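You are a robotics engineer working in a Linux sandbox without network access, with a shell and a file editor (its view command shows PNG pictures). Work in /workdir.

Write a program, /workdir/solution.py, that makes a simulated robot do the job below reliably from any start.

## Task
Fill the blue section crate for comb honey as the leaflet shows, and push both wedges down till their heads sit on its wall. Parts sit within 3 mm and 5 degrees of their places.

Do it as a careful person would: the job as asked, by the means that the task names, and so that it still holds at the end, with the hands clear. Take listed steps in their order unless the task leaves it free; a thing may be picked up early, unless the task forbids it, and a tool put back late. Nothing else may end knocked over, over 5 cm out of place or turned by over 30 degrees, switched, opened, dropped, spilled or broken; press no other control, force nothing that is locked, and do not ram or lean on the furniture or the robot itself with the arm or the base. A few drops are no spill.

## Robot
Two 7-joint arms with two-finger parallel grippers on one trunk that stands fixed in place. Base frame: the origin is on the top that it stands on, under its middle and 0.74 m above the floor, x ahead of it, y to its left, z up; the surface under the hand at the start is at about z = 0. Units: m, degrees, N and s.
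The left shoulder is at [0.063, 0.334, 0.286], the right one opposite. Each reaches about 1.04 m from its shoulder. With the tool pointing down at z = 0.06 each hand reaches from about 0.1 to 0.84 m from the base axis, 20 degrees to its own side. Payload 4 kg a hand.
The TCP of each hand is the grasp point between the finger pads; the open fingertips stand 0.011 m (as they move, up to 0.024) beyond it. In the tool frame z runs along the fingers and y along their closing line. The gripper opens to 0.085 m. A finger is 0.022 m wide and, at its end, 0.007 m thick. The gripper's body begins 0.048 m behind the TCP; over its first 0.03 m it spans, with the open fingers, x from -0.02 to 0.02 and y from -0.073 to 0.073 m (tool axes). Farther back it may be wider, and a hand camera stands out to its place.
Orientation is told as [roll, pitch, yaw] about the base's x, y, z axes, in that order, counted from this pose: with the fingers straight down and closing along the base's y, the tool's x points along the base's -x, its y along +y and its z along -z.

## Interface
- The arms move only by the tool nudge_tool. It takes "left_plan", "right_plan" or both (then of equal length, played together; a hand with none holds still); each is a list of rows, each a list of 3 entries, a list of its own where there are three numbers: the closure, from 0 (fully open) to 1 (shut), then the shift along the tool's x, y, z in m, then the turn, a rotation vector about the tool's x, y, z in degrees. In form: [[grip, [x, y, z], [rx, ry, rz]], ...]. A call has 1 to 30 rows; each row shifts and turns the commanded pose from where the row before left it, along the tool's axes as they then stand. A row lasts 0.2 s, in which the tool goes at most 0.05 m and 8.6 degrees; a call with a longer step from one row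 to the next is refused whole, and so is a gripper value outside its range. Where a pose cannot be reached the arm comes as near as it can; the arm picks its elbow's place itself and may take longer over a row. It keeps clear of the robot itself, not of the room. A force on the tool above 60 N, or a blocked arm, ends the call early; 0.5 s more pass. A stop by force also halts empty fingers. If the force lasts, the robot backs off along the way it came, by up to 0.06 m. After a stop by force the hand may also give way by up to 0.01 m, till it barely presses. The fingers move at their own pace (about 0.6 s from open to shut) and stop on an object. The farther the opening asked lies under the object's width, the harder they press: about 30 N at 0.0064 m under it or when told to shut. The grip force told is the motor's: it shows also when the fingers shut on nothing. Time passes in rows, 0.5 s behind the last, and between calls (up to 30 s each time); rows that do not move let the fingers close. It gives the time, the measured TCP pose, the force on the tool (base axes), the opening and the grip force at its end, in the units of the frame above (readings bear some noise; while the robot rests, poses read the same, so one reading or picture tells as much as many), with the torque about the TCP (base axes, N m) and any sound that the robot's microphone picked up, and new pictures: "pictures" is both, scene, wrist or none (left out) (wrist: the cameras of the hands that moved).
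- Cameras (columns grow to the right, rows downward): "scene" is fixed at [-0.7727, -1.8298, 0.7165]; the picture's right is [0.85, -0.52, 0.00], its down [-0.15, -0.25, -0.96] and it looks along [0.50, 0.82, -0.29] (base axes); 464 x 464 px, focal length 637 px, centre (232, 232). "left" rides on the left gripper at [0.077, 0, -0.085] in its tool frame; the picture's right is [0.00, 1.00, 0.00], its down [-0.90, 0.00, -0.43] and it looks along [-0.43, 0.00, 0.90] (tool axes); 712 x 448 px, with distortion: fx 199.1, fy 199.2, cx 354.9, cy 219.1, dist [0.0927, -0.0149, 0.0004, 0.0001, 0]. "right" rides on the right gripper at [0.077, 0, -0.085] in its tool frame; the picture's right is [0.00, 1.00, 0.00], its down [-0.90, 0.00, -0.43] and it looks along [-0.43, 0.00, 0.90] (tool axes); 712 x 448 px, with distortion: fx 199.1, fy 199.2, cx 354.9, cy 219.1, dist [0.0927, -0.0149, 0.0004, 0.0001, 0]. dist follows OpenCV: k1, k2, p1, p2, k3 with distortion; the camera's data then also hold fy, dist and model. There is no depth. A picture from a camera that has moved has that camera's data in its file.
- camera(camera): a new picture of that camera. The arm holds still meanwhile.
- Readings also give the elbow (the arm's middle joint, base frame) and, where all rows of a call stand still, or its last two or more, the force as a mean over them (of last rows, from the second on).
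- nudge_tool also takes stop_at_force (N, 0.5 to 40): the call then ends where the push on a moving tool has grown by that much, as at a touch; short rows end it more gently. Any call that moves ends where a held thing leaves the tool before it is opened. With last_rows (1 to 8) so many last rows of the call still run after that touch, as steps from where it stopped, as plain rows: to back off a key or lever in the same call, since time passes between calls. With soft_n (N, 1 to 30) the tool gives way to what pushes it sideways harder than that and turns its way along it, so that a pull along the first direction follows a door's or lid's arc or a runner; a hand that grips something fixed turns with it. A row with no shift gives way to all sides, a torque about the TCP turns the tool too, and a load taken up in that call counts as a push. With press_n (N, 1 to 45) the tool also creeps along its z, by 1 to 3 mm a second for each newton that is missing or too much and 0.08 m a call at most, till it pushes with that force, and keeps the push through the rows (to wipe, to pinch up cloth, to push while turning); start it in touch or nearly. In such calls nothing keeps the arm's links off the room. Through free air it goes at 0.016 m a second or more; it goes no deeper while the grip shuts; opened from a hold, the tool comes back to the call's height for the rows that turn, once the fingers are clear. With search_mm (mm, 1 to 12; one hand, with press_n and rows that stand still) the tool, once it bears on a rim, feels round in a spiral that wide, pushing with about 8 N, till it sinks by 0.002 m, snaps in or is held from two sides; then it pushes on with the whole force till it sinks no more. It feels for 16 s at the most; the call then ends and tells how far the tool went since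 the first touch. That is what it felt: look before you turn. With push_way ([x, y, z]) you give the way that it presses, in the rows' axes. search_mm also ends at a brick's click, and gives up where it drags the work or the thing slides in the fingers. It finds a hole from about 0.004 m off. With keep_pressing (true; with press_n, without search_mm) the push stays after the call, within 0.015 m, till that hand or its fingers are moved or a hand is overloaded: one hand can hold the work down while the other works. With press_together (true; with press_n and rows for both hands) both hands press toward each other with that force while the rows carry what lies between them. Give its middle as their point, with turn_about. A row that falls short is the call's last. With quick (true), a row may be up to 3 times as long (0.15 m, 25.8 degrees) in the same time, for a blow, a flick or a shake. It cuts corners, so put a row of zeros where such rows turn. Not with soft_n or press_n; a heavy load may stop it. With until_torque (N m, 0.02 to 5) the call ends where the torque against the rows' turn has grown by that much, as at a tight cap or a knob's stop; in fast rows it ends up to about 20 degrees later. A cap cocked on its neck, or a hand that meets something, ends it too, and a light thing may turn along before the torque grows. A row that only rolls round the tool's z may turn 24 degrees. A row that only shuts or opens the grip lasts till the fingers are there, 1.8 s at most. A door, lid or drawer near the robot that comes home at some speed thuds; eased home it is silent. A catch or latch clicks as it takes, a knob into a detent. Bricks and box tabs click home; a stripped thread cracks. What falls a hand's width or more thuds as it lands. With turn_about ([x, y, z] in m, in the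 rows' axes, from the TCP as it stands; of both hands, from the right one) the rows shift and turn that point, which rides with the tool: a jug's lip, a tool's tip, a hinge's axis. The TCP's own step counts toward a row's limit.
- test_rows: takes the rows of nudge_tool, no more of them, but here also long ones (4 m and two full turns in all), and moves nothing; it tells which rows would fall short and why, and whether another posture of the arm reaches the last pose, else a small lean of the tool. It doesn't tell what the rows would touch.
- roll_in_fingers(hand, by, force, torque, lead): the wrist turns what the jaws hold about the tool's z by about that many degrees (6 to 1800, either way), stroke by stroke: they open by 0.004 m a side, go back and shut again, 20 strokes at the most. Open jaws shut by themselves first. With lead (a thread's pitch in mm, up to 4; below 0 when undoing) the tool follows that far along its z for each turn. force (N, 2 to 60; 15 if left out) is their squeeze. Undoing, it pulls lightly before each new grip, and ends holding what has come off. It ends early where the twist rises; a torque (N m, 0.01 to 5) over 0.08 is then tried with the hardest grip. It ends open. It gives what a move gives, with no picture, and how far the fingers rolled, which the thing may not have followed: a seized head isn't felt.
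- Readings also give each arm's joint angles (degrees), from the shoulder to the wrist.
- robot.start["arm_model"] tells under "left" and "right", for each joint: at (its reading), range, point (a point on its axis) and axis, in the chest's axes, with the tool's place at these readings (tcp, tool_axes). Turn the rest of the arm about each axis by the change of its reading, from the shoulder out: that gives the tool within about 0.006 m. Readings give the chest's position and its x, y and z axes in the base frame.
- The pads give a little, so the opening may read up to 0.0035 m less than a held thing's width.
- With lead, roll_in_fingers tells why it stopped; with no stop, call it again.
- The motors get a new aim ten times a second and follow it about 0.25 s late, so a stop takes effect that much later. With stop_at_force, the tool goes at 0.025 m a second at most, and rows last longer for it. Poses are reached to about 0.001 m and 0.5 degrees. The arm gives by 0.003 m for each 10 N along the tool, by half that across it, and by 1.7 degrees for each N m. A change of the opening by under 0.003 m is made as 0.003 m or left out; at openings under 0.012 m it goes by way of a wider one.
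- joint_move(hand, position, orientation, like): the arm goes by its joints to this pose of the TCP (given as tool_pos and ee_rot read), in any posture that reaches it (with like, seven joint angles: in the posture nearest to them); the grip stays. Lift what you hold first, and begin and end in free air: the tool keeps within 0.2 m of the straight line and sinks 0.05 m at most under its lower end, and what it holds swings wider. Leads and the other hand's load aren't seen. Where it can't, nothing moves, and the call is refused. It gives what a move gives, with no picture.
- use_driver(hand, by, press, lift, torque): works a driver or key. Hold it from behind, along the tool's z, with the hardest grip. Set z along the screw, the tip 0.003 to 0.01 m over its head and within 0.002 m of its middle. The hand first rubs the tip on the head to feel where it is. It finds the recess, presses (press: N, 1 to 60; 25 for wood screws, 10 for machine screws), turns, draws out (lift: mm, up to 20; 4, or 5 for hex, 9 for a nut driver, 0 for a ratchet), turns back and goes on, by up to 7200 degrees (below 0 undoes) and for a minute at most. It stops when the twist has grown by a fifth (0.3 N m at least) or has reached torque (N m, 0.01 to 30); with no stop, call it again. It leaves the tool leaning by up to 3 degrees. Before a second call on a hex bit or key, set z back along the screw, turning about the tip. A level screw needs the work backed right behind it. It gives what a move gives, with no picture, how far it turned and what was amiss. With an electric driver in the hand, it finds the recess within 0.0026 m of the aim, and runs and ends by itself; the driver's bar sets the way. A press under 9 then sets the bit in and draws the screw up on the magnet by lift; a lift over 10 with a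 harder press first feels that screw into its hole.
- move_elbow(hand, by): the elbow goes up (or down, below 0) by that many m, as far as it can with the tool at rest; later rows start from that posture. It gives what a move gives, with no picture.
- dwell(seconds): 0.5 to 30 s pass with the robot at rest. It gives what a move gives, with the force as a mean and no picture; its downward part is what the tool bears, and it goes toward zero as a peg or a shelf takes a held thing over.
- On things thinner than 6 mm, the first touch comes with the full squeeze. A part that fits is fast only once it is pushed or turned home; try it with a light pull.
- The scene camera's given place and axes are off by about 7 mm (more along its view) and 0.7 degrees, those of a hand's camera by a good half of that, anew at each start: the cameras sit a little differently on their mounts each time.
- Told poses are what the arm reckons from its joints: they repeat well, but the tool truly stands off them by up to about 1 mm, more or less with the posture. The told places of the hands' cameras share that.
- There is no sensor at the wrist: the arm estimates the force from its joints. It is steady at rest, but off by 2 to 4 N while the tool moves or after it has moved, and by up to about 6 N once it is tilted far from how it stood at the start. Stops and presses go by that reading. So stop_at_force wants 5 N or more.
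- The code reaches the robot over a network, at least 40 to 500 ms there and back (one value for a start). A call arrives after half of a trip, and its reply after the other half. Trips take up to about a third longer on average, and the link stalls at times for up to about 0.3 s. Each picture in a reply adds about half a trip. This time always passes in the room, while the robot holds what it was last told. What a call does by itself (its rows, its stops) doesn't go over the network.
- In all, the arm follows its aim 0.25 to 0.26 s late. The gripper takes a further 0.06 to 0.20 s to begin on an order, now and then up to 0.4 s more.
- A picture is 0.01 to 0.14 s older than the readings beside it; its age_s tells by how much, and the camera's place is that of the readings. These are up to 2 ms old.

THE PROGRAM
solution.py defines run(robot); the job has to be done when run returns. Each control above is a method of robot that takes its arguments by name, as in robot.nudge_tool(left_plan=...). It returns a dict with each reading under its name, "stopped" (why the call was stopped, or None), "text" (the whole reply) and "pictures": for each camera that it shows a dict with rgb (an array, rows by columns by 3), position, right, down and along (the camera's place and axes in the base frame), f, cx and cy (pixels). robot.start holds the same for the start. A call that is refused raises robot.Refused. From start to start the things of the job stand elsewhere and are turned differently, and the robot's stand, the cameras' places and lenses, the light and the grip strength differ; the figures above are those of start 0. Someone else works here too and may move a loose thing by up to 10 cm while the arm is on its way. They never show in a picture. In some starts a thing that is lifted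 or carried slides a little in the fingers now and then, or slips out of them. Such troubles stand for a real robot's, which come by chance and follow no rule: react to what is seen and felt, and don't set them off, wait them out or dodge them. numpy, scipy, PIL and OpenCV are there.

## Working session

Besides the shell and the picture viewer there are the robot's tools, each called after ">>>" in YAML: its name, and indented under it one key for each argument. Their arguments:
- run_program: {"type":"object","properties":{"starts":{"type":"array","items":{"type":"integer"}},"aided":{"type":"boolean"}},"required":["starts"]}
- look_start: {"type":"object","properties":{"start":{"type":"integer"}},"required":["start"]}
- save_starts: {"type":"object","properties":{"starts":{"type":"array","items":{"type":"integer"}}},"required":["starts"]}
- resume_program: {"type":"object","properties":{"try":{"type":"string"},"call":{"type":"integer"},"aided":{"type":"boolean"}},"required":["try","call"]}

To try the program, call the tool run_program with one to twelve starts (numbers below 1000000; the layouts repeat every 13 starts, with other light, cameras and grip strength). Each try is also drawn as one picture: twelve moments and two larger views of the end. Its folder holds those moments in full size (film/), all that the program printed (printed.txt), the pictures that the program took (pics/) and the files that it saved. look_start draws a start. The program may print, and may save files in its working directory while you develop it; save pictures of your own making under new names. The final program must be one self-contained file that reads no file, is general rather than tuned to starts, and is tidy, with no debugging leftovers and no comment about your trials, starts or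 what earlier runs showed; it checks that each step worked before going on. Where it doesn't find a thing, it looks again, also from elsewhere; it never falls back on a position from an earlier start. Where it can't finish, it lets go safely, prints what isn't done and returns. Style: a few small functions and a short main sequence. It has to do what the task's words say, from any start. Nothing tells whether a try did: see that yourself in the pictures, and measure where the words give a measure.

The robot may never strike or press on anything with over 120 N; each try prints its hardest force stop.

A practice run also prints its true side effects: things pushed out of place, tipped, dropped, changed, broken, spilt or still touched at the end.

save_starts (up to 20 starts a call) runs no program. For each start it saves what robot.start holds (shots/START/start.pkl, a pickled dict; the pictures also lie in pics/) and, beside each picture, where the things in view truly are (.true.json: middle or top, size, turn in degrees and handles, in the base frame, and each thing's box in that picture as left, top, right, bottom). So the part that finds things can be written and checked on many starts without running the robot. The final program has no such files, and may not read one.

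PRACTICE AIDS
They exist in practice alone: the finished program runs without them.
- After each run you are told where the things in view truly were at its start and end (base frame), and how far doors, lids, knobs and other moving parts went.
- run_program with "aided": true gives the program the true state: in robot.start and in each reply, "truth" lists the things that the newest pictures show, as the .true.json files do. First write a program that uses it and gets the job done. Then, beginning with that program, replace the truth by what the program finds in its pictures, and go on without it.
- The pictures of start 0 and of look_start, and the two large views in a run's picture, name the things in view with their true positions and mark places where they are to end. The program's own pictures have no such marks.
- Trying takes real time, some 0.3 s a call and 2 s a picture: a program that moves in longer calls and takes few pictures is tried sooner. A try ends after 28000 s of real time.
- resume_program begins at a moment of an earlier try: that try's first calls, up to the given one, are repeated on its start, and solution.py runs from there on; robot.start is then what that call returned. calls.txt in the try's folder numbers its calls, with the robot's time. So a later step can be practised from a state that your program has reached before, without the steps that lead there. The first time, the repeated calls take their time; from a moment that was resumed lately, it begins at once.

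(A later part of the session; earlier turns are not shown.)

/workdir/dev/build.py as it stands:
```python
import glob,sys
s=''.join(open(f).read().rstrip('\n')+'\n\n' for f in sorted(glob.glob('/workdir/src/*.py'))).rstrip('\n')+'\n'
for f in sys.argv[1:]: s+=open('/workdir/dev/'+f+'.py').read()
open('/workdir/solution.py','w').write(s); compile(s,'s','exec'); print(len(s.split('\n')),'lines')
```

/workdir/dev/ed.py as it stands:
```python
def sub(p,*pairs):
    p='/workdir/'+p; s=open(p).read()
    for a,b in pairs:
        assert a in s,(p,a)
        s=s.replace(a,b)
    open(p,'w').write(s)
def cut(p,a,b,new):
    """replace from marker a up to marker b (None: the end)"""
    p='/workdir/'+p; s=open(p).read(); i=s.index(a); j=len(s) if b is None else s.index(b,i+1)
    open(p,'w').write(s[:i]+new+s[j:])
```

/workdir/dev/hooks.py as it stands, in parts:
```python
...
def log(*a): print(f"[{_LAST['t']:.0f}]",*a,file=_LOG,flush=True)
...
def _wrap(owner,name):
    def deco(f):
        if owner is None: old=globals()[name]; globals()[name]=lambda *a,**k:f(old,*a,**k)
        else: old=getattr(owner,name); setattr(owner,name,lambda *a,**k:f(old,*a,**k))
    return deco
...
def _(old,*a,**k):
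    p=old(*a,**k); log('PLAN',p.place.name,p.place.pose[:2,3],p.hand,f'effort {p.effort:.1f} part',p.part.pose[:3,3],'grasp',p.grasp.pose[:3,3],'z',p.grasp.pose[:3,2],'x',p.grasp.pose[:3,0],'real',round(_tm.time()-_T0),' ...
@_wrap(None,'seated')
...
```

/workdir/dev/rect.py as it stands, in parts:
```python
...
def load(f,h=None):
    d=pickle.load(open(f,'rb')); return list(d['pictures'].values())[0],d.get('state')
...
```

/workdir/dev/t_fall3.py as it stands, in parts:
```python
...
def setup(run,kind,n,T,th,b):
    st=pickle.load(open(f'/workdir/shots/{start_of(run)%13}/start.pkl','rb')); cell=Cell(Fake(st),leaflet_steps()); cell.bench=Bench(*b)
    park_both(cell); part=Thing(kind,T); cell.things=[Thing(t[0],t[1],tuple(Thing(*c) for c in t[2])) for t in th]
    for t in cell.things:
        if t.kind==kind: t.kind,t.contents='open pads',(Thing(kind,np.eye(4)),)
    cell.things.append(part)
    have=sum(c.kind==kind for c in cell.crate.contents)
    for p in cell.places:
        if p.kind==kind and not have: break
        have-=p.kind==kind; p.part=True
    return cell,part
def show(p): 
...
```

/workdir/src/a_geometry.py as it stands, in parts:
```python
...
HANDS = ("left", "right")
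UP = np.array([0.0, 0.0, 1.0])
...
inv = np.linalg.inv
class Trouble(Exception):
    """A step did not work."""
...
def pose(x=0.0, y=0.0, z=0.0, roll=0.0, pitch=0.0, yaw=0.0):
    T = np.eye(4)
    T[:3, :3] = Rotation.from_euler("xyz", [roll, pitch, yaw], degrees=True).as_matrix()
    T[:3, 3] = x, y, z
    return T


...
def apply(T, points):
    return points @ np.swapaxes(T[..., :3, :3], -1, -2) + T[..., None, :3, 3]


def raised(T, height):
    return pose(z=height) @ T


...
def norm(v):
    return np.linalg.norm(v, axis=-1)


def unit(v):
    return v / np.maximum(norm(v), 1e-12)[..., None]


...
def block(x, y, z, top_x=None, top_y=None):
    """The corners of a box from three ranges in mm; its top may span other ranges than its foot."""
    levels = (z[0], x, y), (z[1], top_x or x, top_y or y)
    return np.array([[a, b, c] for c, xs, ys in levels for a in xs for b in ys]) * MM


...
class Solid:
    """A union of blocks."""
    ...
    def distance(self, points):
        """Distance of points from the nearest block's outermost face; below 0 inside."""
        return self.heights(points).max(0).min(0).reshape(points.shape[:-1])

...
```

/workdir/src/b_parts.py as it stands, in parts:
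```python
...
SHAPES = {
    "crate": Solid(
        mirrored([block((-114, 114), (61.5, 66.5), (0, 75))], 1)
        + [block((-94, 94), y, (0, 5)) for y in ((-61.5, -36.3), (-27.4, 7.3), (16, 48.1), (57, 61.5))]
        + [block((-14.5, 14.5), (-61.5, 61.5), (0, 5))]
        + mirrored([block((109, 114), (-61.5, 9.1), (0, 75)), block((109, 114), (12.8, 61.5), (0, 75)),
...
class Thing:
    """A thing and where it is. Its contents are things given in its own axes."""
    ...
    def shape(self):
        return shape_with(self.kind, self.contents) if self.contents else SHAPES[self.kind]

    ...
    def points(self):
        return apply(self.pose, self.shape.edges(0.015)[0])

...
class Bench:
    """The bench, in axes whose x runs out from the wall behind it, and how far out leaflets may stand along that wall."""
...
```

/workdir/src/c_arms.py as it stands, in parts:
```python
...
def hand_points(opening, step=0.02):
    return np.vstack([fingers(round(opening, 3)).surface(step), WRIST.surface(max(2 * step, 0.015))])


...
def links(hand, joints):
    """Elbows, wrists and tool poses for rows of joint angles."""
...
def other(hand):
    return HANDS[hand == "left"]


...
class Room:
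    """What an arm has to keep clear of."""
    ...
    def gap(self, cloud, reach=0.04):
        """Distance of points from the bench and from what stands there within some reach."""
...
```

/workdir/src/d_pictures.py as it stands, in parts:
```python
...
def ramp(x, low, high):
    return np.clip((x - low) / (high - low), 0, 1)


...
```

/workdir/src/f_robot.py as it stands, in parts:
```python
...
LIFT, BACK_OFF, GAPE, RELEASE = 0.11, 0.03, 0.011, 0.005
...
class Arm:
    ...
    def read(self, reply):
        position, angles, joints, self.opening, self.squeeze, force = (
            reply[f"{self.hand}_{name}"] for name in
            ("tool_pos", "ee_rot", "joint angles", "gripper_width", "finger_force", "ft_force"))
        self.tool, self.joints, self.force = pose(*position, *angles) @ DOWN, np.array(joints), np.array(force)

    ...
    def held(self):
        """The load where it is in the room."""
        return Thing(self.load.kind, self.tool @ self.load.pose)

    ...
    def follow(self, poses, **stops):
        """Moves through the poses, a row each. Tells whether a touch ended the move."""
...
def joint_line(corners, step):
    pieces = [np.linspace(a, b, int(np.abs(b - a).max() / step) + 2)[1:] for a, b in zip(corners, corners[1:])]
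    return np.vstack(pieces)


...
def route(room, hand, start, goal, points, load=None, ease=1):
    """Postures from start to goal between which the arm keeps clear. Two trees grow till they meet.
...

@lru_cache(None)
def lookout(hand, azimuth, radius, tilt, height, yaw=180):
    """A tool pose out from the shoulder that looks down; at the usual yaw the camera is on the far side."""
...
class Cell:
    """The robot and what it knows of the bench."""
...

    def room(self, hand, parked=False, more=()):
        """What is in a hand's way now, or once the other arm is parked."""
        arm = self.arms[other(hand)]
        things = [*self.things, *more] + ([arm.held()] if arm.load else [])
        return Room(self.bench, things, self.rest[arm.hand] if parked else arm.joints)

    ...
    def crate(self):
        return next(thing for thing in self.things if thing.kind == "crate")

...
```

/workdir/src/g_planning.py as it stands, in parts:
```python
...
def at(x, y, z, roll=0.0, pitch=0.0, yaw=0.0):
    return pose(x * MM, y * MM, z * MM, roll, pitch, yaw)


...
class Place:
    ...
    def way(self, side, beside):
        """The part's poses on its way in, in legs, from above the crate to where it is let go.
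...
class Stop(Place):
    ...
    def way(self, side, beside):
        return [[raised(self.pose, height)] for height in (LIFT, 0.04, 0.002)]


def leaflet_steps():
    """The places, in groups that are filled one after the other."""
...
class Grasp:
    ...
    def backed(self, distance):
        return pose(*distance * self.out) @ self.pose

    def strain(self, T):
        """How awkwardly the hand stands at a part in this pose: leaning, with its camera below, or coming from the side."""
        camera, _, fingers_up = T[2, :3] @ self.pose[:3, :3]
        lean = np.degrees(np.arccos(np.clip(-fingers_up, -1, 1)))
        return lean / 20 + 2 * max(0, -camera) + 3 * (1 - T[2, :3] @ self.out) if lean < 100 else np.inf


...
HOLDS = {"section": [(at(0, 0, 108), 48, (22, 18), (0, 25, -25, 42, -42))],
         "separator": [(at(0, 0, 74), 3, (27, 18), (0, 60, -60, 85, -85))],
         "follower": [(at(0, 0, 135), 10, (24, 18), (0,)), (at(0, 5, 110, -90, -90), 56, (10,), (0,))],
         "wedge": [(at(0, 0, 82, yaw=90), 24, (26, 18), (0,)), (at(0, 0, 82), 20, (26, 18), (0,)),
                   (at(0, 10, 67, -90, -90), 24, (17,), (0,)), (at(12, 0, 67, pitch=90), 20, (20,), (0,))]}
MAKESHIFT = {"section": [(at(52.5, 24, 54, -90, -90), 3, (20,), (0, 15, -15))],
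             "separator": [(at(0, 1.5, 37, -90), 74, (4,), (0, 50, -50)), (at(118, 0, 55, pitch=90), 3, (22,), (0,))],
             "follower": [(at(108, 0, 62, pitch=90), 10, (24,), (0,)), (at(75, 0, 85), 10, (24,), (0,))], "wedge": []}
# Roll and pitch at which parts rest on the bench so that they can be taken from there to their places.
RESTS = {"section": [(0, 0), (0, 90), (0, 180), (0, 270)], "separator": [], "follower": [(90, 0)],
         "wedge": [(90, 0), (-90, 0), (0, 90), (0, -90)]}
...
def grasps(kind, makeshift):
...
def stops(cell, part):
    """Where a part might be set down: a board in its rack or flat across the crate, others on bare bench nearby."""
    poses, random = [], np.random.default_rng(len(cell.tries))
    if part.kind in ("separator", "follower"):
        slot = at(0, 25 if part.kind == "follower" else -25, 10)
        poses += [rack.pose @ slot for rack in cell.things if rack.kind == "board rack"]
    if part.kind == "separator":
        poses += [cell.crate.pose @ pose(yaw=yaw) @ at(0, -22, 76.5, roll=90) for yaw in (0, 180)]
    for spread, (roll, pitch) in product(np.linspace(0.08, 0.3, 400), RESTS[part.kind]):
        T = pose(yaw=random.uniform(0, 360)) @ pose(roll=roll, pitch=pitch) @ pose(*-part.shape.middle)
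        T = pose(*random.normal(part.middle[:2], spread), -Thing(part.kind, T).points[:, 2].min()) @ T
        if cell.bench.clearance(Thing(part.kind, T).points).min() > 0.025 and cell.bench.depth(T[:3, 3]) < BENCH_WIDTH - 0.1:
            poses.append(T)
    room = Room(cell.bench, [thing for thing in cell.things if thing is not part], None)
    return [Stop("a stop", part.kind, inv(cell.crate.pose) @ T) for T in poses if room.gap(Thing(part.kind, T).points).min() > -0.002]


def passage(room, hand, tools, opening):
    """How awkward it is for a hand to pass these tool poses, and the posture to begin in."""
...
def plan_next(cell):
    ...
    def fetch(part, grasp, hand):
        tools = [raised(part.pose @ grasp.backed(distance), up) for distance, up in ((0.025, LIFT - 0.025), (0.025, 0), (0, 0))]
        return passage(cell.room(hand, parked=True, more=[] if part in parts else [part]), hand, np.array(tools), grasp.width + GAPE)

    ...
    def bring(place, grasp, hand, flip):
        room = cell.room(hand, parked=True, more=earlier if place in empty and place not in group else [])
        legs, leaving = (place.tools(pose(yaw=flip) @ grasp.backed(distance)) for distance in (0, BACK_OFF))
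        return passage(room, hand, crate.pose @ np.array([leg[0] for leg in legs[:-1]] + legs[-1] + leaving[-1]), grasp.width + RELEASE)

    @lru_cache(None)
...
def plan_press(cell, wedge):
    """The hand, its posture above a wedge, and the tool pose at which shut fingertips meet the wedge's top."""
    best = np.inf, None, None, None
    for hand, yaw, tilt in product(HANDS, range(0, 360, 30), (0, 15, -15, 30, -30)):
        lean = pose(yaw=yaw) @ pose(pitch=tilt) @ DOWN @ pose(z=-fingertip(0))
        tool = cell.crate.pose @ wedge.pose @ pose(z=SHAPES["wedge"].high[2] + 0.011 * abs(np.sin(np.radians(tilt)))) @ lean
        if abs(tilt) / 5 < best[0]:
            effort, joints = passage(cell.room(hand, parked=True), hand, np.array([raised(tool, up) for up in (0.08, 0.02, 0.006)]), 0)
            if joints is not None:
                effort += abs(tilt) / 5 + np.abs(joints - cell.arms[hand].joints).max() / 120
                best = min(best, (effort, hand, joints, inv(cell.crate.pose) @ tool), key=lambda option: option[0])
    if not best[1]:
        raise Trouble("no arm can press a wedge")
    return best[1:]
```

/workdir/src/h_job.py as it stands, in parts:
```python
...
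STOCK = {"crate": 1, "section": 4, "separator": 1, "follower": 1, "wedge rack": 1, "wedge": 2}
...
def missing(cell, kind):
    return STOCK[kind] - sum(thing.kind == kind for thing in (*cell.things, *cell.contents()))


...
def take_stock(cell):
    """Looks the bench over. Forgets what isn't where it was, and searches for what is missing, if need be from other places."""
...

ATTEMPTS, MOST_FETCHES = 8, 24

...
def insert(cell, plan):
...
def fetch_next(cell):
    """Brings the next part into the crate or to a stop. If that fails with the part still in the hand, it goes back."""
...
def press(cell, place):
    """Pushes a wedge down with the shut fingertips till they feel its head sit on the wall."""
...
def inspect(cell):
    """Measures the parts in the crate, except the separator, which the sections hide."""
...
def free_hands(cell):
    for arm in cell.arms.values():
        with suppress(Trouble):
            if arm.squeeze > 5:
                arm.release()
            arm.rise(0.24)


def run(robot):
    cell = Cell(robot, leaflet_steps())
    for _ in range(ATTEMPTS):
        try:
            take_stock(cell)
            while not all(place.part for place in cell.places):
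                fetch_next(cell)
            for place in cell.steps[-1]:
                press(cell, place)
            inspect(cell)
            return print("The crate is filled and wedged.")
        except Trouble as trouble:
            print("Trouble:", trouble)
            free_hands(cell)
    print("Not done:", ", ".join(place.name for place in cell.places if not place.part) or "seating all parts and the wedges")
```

```bash
cat /tmp/f0.txt /tmp/f1.txt | sort -k2,2 -k1,1n -k3,3n
```

```text
2 fol 64 z142 t0 d0.52 ** no arm can bring the follower in 3s
4 fol 64 z35 t69 d0.41 in r e9 w56 lean 19>50 1s
5 fol 64 z5 t90 d0.68 ** no arm can bring the follower in 1s
9 fol 88 z68 t67 d0.44 in l e8 w56 lean 38>30 1s
13 fol 76 z39 t90 d0.37 STOP z9 r e15 w10 lean 84>20 | in r e5 w10 lean 10>10 3s
2 sec 24 z54 t0 d0.44 in l e6 w48 lean 20>20 3s
2 sec 34 z53 t1 d0.44 in l e6 w48 lean 20>20 3s
2 sec 44 z54 t0 d0.44 in l e6 w48 lean 30>30 4s
2 sec 54 z53 t0 d0.59 in l e3 w48 lean 10>10 5s
4 sec 34 z55 t0 d0.60 in l e7 w48 lean 30>30 8s
4 sec 44 z24 t90 d0.62 STOP z52 r e11 w3 lean 40>50 | in r e8 w48 lean 30>30 47s
4 sec 54 z24 t90 d0.65 STOP z52 l e9 w3 lean 0>90 | in r e8 w48 lean 30>30 67s
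5 sec 24 z23 t90 d0.51 STOP z55 l e11 w3 lean 50>40 | in r e1 w48 lean 10>10 38s
5 sec 34 z24 t90 d0.50 STOP z108 l e12 w3 lean 50>40 | in l e1 w48 lean 0>0 33s
5 sec 54 z59 t0 d0.60 in l e1 w48 lean 0>0 4s
6 sec 24 z54 t0 d0.59 in r e2 w48 lean 0>0 2s
6 sec 34 z53 t0 d0.59 in r e2 w48 lean 0>0 2s
6 sec 44 z23 t90 d0.25 STOP z1 l e11 w3 lean 10>90 | in l e1 w48 lean 0>0 22s
6 sec 54 z53 t0 d0.57 in r e2 w48 lean 0>0 2s
8 sec 46 z103 t82 d0.47 STOP z-0 l e10 w3 lean 32>50 | in l e3 w48 lean 0>0 22s
8 sec 56 z78 t64 d0.39 in l e24 w48 lean 81>30 5s
8 sec 66 z78 t63 d0.39 in l e15 w48 lean 68>10 3s
9 sec 78 z121 t48 d0.55 ** no arm can bring a section of the front row in 316s
11 sec 34 z54 t0 d0.48 in r e1 w48 lean 10>10 8s
13 sec 56 z54 t0 d0.36 in l e10 w48 lean 20>20 10s
2 sep 14 z90 t30 d0.46 in r e14 w3 lean 40>10 6s
4 sep 14 z22 t57 d0.44 in r e24 w3 lean 66>40 5s
5 sep 14 z52 t0 d0.57 in l e2 w3 lean 0>0 0s
6 sep 14 z8 t87 d0.44 ** no arm can bring the separator in 10s
11 sep 14 z77 t90 d0.48 ** no arm can bring the separator in 15s
2 wed 74 z11 t90 d0.53 STOP z9 l e11 w24 lean 40>40 | in l e15 w24 lean 20>70 10s
2 wed 84 z12 t90 d0.53 in l e12 w20 lean 0>90 1s
4 wed 74 z13 t91 d0.55 ** no arm can bring a wedge in 3s
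4 wed 84 z17 t85 d0.50 ** no arm can bring a wedge in 2s
5 wed 74 z22 t108 d0.58 ** no arm can bring a wedge in 4s
5 wed 84 z21 t108 d0.58 ** no arm can bring a wedge in 9s
8 wed 78 z12 t90 d0.57 ** no arm can bring a wedge in 2s
8 wed 88 z11 t90 d0.55 in l e19 w20 lean 20>70 2s
9 wed 98 z25 t101 d0.42 ** no arm can bring a wedge in 3s
9 wed 108 z12 t90 d0.60 in r e10 w20 lean 40>50 2s
11 wed 67 z11 t90 d0.58 STOP z10 r e5 w24 lean 20>20 | in l e11 w24 lean 30>60 8s
```

```bash
cd /workdir && cat > /tmp/why.py <<'E'
sys_argv=__import__('sys').argv[:]; __import__('sys').argv[1:]=['0']
exec(open('/workdir/dev/t_fall3.py').read())
for case in pickle.load(open('/workdir/dev/fallen0.pkl','rb'))+pickle.load(open('/workdir/dev/fallen1.pkl','rb')):
    if f'{case[0][9:]}:{case[2]}' not in sys_argv[1:]: continue
    cell,part=setup(*case); kind=part.kind; res=[]
    for g in grasps(kind,False)+grasps(kind,True):
        if np.isinf(g.strain(part.pose)): continue
        tools=np.array([raised(part.pose@g.backed(d),u) for d,u in ((0.025,LIFT-0.025),(0.025,0),(0,0))]); pts=hand_points(g.width+GAPE,0.005)
        gaps={t.kind[:9]:Room(Bench(pose(-9)),[t],None).gap(apply(raised(tools,0)[:,:,:],pts)+0*UP).min() if 0 else t.shape.distance(apply(inv(t.pose)@tools,pts)).min() for t in cell.things if norm(t.middle-part.middle)<0.3}
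        gaps['bench']=cell.bench.gap(apply(tools,pts)).min(); k=min(gaps,key=gaps.get)
        res.append((gaps[k],k,g,tools))
    res.sort(key=lambda r:-r[0]); ok=[r for r in res if r[0]>0.001]
    reach=[(r,h) for r in ok for h in HANDS if passage(cell.room(h,parked=True),h,r[3],r[2].width+GAPE)[1] is not None]
    print(case[0][9:],kind,case[2],'free',len(ok),'reach',len(reach),'stops',len(stops(cell,part)),'best',[(round(r[0]*1000,1),r[1],round(r[2].width*1000)) for r in res[:3]],'at',part.middle,'bare',round((cell.bench.bare>0.04).sum()*25e-6,3))
E
export OMP_NUM_THREADS=1; python /tmp/why.py 4:74 4:84 5:74 8:78 9:98 5:64 2:64 6:14 11:14 9:78; cat /tmp/f0.txt /tmp/f1.txt | sort -k2,2 -k1,1n -k3,3n | grep -E "^(10|13|11) "
```

```text
4 wedge 84 free 0 reach 0 stops 89 best [(np.float32(-2.1), 'crate', 24), (np.float32(-2.1), 'crate', 24), (np.float32(-2.4), 'crate', 24)] at [ 0.261 -0.199  0.017] bare 0.341
5 wedge 74 free 3 reach 2 stops 207 best [(np.float32(1.2), 'open pads', 24), (np.float32(1.1), 'open pads', 24), (np.float32(1.1), 'open pads', 24)] at [0.744 0.338 0.022] bare 0.319
6 separator 14 free 14 reach 16 stops 3 best [(np.float32(5.5), 'separator', 74), (np.float32(5.5), 'separator', 74), (np.float32(5.5), 'separator', 74)] at [ 0.201 -0.114  0.008] bare 0.323
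11 separator 14 free 69 reach 60 stops 3 best [(np.float32(5.5), 'separator', 3), (np.float32(5.5), 'separator', 3), (np.float32(5.5), 'separator', 3)] at [0.241 0.257 0.077] bare 0.365
2 follower 64 free 164 reach 164 stops 1 best [(np.float32(6.7), 'follower', 56), (np.float32(6.7), 'follower', 56), (np.float32(6.7), 'follower', 56)] at [0.277 0.509 0.142] bare 0.274
4 wedge 74 free 0 reach 0 stops 108 best [(np.float32(-0.1), 'crate', 20), (np.float32(-1.0), 'crate', 20), (np.float32(-1.1), 'crate', 20)] at [ 0.313 -0.319  0.013] bare 0.355
5 follower 64 free 16 reach 2 stops 2 best [(np.float64(3.0), 'bench', 56), (np.float64(3.0), 'bench', 56), (np.float64(2.9), 'bench', 56)] at [0.792 0.234 0.005] bare 0.363
8 wedge 78 free 0 reach 0 stops 129 best [(np.float32(-2.4), 'crate', 20), (np.float32(-2.4), 'crate', 20), (np.float32(-2.4), 'crate', 20)] at [0.275 0.608 0.012] bare 0.277
9 section 78 free 388 reach 495 stops 106 best [(np.float32(5.5), 'section', 48), (np.float32(5.5), 'section', 48), (np.float32(5.5), 'section', 48)] at [ 0.312 -0.271  0.121] bare 0.436
9 wedge 98 free 0 reach 0 stops 150 best [(np.float32(-2.4), 'crate', 20), (np.float32(-2.4), 'crate', 20), (np.float32(-2.4), 'crate', 20)] at [ 0.182 -0.208  0.025] bare 0.405
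13 fol 76 z39 t90 d0.37 STOP z9 r e15 w10 lean 84>20 | in r e5 w10 lean 10>10 3s
11 sec 34 z54 t0 d0.48 in r e1 w48 lean 10>10 8s
13 sec 56 z54 t0 d0.36 in l e10 w48 lean 20>20 10s
11 sep 14 z77 t90 d0.48 ** no arm can bring the separator in 15s
11 wed 67 z11 t90 d0.58 STOP z10 r e5 w24 lean 20>20 | in l e11 w24 lean 30>60 8s
```

```bash
cd /workdir && kill -- -$(cat /tmp/bash_jobs.1000/f4826a3fca00/pid) 2>/dev/null; cat > /tmp/e1.py <<'E'
import sys; sys.path.insert(0,'/workdir/dev')
from ed import *
sub('src/g_planning.py',('''    @lru_cache(None)
    def fetch(''','''    def room(hand, more):
        return Room(cell.bench, list({*(thing for thing in cell.things if [thing] != parts), *more}), cell.rest[other(hand)])

    @lru_cache(None)
    def fetch('''),
("cell.room(hand, parked=True, more=[] if part in parts else [part])","room(hand, [part])"),
('''        room = cell.room(hand, parked=True, more=earlier if place in empty and place not in group else [])
''',''),
('''        return passage(room, hand, crate.pose @ np.array([leg[0] for leg in legs[:-1]] + legs[-1] + leaving[-1]), grasp.width + RELEASE)
''','''        tools = crate.pose @ np.array([leg[0] for leg in legs[:-1]] + legs[-1] + leaving[-1])
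        return passage(room(hand, earlier if place in empty and place not in group else []), hand, tools, grasp.width + RELEASE)
'''),
("return lean / 20 + 2 * max(0, -camera)","return lean / 20 + 4 * ramp(lean, 55, 90) + 2 * max(0, -camera)"),
('''(at(75, 0, 85), 10, (24,), (0,))], "wedge": []}''','''(at(75, 0, 85), 10, (24,), (0,))],
             "wedge": [(at(0, 6, 22, -90, -90), 24, (9,), (0, 15)), (at(12, 2, 22, pitch=90), 8, (18,), (0,))]}'''))
sub('src/f_robot.py',('''    def room(self, hand, parked=False, more=()):
        """What is in a hand's way now, or once the other arm is parked."""
        arm = self.arms[other(hand)]
        things = [*self.things, *more] + ([arm.held()] if arm.load else [])
        return Room(self.bench, things, self.rest[arm.hand] if parked else arm.joints)''','''    def room(self, hand):
        """What is in a hand's way."""
        arm = self.arms[other(hand)]
        return Room(self.bench, self.things + ([arm.held()] if arm.load else []), arm.joints)'''))
sub('src/g_planning.py',("passage(cell.room(hand, parked=True), hand, np.array([raised(tool","passage(Room(cell.bench, cell.things, cell.rest[other(hand)]), hand, np.array([raised(tool"))
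E
python /tmp/e1.py; export OMP_NUM_THREADS=1; A="separator follower wedge 9:78"; (timeout 550 python dev/t_fall3.py 0 $A > /tmp/f0.txt 2>&1 & timeout 550 python dev/t_fall3.py 1 $A > /tmp/f1.txt 2>&1; wait); cat /tmp/f0.txt /tmp/f1.txt | sort -k2,2 -k1,1n -k3,3n
```

```text
2 fol 64 z142 t0 d0.52 in l e1 w10 lean 10>10 0s
4 fol 64 z35 t69 d0.41 in r e9 w56 lean 19>50 1s
5 fol 64 z5 t90 d0.68 ** no arm can bring the follower in 1s
9 fol 88 z68 t67 d0.44 in l e8 w56 lean 38>30 1s
11 fol 56 z60 t90 d0.51 in l e11 w56 lean 49>50 0s
11 fol 56 z60 t90 d0.51 in l e11 w56 lean 49>50 1s
13 fol 76 z39 t90 d0.37 STOP z9 r e19 w10 lean 84>20 | in r e5 w10 lean 10>10 4s
10 sec 78 z24 t90 d0.56 ** no arm can bring a section of the front row in 417s
9 sec 78 z121 t48 d0.55 ** no arm can bring a section of the front row in 243s
11 sec 24 z54 t0 d0.64 in r e1 w48 lean 10>10 7s
13 sec 46 z54 t0 d0.55 in l e12 w48 lean 20>20 5s
2 sep 14 z90 t30 d0.46 in l e5 w3 lean 1>30 1s
4 sep 14 z22 t57 d0.44 in r e25 w3 lean 62>30 7s
5 sep 14 z52 t0 d0.57 in l e0 w3 lean 0>0 0s
6 sep 14 z8 t87 d0.44 ** no arm can bring the separator in 11s
11 sep 14 z77 t90 d0.48 ** no arm can bring the separator in 19s
2 wed 74 z11 t90 d0.53 STOP z10 l e1 w24 lean 0>0 | in l e11 w24 lean 30>60 25s
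2 wed 84 z12 t90 d0.53 in l e16 w20 lean 0>90 2s
4 wed 74 z13 t91 d0.55 ** no arm can bring a wedge in 7s
4 wed 84 z17 t85 d0.50 ** no arm can bring a wedge in 5s
5 wed 74 z22 t108 d0.58 ** no arm can bring a wedge in 22s
5 wed 84 z21 t108 d0.58 ** no arm can bring a wedge in 34s
8 wed 78 z12 t90 d0.57 ** no arm can bring a wedge in 4s
8 wed 88 z11 t90 d0.55 in l e21 w20 lean 20>70 2s
9 wed 98 z25 t101 d0.42 ** no arm can bring a wedge in 4s
9 wed 108 z12 t90 d0.60 in r e10 w20 lean 40>50 2s
11 wed 67 z11 t90 d0.58 STOP z9 l e2 w24 lean 10>10 | in l e11 w24 lean 50>40 17s
```

```bash
cd /workdir && cat > /tmp/e1.py <<'E'
import sys; sys.path.insert(0,'/workdir/dev')
from ed import *
sub('src/g_planning.py',('''        poses += [cell.crate.pose @ pose(yaw=yaw) @ at(0, -22, 76.5, roll=90) for yaw in (0, 180)]
''','''        poses += [stand.pose @ pose(z=stand.shape.high[2], yaw=yaw) @ at(0, 37, 1.5, roll=90) for yaw in range(0, 360, 30)
                  for stand in cell.things if stand.kind in ("crate", "section") and stand.pose[2, 2] > 0.99]
'''),("a board in its rack or flat across the crate, others on bare bench nearby","a board in its rack, the separator flat on the crate or a section, others on bare bench"))
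sub('dev/t_fall3.py',('''    have=sum(c.kind==kind for c in cell.crate.contents)
    for p in cell.places:
        if p.kind==kind and not have: break
        have-=p.kind==kind; p.part=True
''','''    first=[p.kind for p in cell.places].index(kind)
    for i,p in enumerate(cell.places): p.part=i<first or any(c.kind==p.kind and norm((c.pose-p.pose)[:3,3])<0.02 for c in cell.crate.contents) or None
'''))
E
python /tmp/e1.py; export OMP_NUM_THREADS=1; A="separator 9:78 10:78"; (timeout 550 python dev/t_fall3.py 0 $A > /tmp/f0.txt 2>&1 & timeout 550 python dev/t_fall3.py 1 $A > /tmp/f1.txt 2>&1; wait); cat /tmp/f0.txt /tmp/f1.txt | sort -k2,2 -k1,1n -k3,3n
```

```text
9 sec 78 z121 t48 d0.55 in r e9 w48 lean 44>20 1s
10 sec 78 z24 t90 d0.56 STOP z54 r e12 w3 lean 50>40 | in l e3 w48 lean 0>0 18s
2 sep 14 z90 t30 d0.46 in l e5 w3 lean 1>30 0s
4 sep 14 z22 t57 d0.44 in r e25 w3 lean 62>30 4s
5 sep 14 z52 t0 d0.57 in l e0 w3 lean 0>0 0s
6 sep 14 z8 t87 d0.44 STOP z109 l e2 w74 lean 4>0 | in l e15 w3 lean 90>0 55s
11 sep 14 z77 t90 d0.48 STOP z109 l e4 w74 lean 10>10 | in r e17 w3 lean 90>10 74s
```

```bash
cd /workdir && cat > /tmp/e1.py <<'E'
import sys; sys.path.insert(0,'/workdir/dev')
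from ed import *
cut('src/h_job.py','def run(',None,'''def run(robot):
    cell, troubles = Cell(robot, leaflet_steps()), []
    while len(troubles) < MOST_TROUBLES and all(troubles.count(text) < 3 for text in troubles):
        try:
            take_stock(cell)
            while not all(place.part for place in cell.places):
                fetch_next(cell)
            for place in cell.steps[-1]:
                press(cell, place)
            inspect(cell)
            return print("The crate is filled and wedged.")
        except Trouble as trouble:
            print("Trouble:", trouble)
            troubles.append(str(trouble))
            free_hands(cell)
    print("Not done:", ", ".join(place.name for place in cell.places if not place.part) or "seating all parts and the wedges")
''')
sub('src/h_job.py',("ATTEMPTS, MOST_FETCHES = 8, 24","MOST_TROUBLES, MOST_FETCHES = 10, 24"))
sub('dev/hooks.py',("log('PLAN',p.place.name,p.place.pose[:2,3]","log('PLAN',p.place.name,p.place.pose[:3,3],f'w{p.grasp.width*1000:.0f}'"))
open('/workdir/dev/hooks.py','a').write('''@_wrap(None,'find_fallen')
def _(old,views,kind,*a):
    t=old(views,kind,*a); log('FALLEN',kind,f'v{views[-1].n}',t and f'{t.middle} up {t.pose[2,:3]} low {t.points[:,2].min():.4f}'); return t
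''')
open('/workdir/dev/slips.py','w').write('''
# ---- dev: lets parts slip on their way, to practise the recovery
_DROP={}
@_wrap(Cell,'travel')
def _(old,cell,arm,goal):
    k=sum(bool(p.part) for p in cell.places)+_DROP['skipped']
    if not (arm.load and k in _DROP['at']): return old(cell,arm,goal)
    _DROP['at'].remove(k); rnd=_DROP['rnd']
    way=joint_line(route(cell.room(arm.hand),arm.hand,arm.joints,goal,arm.points(),arm.load),1)
    i=min(int(rnd.uniform(0.03,0.8)*len(way)),len(way)-1); old(cell,arm,way[i])
    d=links(arm.hand,way[min(i+4,len(way)-1)])[2][0][:3,3]-arm.tool[:3,3]; d=unit(d)*0.006*(norm(d)>0.004)
    load,a=arm.load,arm.closure; log('DROP',load.kind,arm.held().middle); arm.load=None; arm.closure=max(0,1-(arm.opening+0.006)/0.085)
    arm.follow([pose(*d*j)@arm.aim for j in (1,2,3,3,3)]); arm.load=load; arm.closure=a; arm.follow([arm.aim]); arm.follow([arm.aim])
    raise Trouble('did not fall')
def run(robot):
    rnd=np.random.default_rng(int(abs(robot.start['left_tool_pos'][0]+robot.start['right_tool_pos'][1])*1e5)+SEED)
    _DROP.update(rnd=rnd,skipped=0,at={rnd.choice([0,5]),rnd.integers(1,5),rnd.integers(6,8)})
    cell,troubles=Cell(robot,leaflet_steps()),[]
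    while len(troubles)<12:
        try:
            take_stock(cell)
            while not all(place.part for place in cell.places): fetch_next(cell)
            if not _DROP['skipped']:
                for place in cell.steps[-1]: press(cell,place)
                inspect(cell)
            return print('end, skipped',_DROP['skipped'])
        except Trouble as t:
            print('Trouble:',t); troubles.append(str(t)); free_hands(cell)
            empty=[p for p in cell.places if not p.part]
            if empty and troubles[-2:]==[str(t)]*2:
                p=empty[0]; log('SKIP',p.name); print('skip',p.name); _DROP['skipped']+=1; troubles.append(''); STOCK[p.kind]-=1
                cell.places.remove(p); [g.remove(p) for g in cell.steps if p in g]
                odd=[x for x in cell.things if x.kind==p.kind]
                if missing(cell,p.kind)<0:
                    x=min(odd,key=lambda x:x.pose[2,2]); x.kind,x.contents='junk',(Thing(p.kind,np.eye(4)),)
SHAPES['junk']=Solid([block((-1,1),(-1,1),(0,1))]); SEED=1
''')
E
python /tmp/e1.py; export OMP_NUM_THREADS=1; timeout 570 python dev/t_plan.py 2>&1 | cut -c1-220; cat dev/brief.sh
```

```text
0 r9/20[32,0.5] r13/20[28,0.7] l9/20[36,0.4] r5/0[37,0.6] l4/10[28,0.5] r6/10[31,0.7] r10/20[31,0.5] r4/10[28,1.0] Pr0 Pl0 52s
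1 l5/0(z17,t4)[29,0.6] l15/40(z17,t5)[-] l12/30(z16,t2)[37,0.7] l11/20[30,0.9] r3/0[30,0.7] l2/0[28,0.8] l11/0(z17,t5)[28,0.9] l3/0[27,0.8] Pr0 Pl0 117s
2 l6/10[28,0.4] l8/30[28,0.8] l3/10[30,0.7] r5/30[25,0.5] l3/0[31,0.7] l3/0[28,0.8] l2/10[27,1.0] l0/0[30,0.9] Pl0 Pl0 38s
3 l5/0[35,0.5] r15/40[26,0.8] r8/30[31,1.0] l7/30[26,0.8] r6/0[29,0.7] l3/10[30,0.7] r3/10[29,0.9] l0/0[31,0.9] Pr15 Pl0 39s
4 l7/0[36,0.4] r10/30[31,1.0] r8/30[25,0.9] r5/0[27,0.6] l4/10[26,0.8] l3/10[25,0.5] r3/10[28,1.0] l0/0[30,0.9] Pr0 Pl0 45s
5 l3/0[32,0.6] l1/0[29,0.8] l1/0[29,0.8] l3/0[28,0.8] l2/0[28,0.8] l1/0[23,0.8] l0/0[27,1.0] l0/0[28,0.9] Pl0 Pl0 15s
6 l3/0[37,0.5] r6/0[28,0.8] r2/0[29,0.8] r6/10[32,0.8] l4/0[30,0.6] r1/0[31,0.8] l6/0[33,1.0] l5/0[32,0.9] Pl0 Pl0 28s
7 l3/0[27,0.8] l1/0[33,0.8] l1/0[33,0.8] r8/30[26,0.9] l3/0[28,0.8] l3/0[27,0.8] l3/10[27,0.9] l2/0[28,1.0] Pl0 Pl0 32s
8 l3/0[28,0.5] l12/20[29,0.8] l5/20[30,0.8] r7/30[27,0.8] l3/0[32,0.8] l2/0[28,0.8] l2/20[27,1.0] l0/0[27,1.0] Pl0 Pl0 30s
9 l3/0[38,0.7] r6/30[28,0.9] r2/10[30,0.9] r19/30[30,0.9] l7/40[29,1.0] l3/0[27,1.0] l4/30[27,0.8] l1/0[26,0.8] Pl0 Pl0 34s
10 l4/10[27,0.8] l7/30[39,1.0] l5/20[28,0.9] l12/20[34,1.0] l3/0[29,1.0] l2/0[27,0.8] l2/0[31,0.8] l1/0[36,0.7] Pl0 Pl0 35s
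11 l8/20[27,0.6] r7/20[30,0.4] r2/10[31,0.8] r5/0[32,0.8] r2/0[34,0.7] l5/0[28,0.8] l2/10[27,1.0] l1/0[31,0.9] Pr0 Pr0 37s
12 r3/0(z17,t1)[35,1.0] r5/30[32,1.0] r4/20[28,1.0] r11/30[34,0.9] r7/20[30,0.9] r3/10[24,1.0] r6/30[27,0.7] r1/0[27,0.5] Pr0 Pr15 50s
for r in "$@"; do echo "== $r"; grep -E 'PLAN|misfit|STOP|TEXT|TROUBLE|SWING|UNSEATED|STOCK' runs/$r/log.txt | sed -E 's/^\[[0-9]+\] +misfit ([0-9.]+):.*/\1/; s/PLAN (a|the) (.*) \[[-0-9. ]*\] (left|right) effort ([0-9.]+).*/PLAN \2 \3 \4/; s/section of the //; s/STOP (left|right) stopped[^:]*: (.{22}).*/STOP(\2)/; s/ +/ /g' | tr '\n' ' ' | sed -E 's/(\[[0-9]+\] PLAN)/\n\1/g'; echo; done
```

```bash
cd /workdir && python dev/build.py hooks slips
```

```text
1770 lines
```

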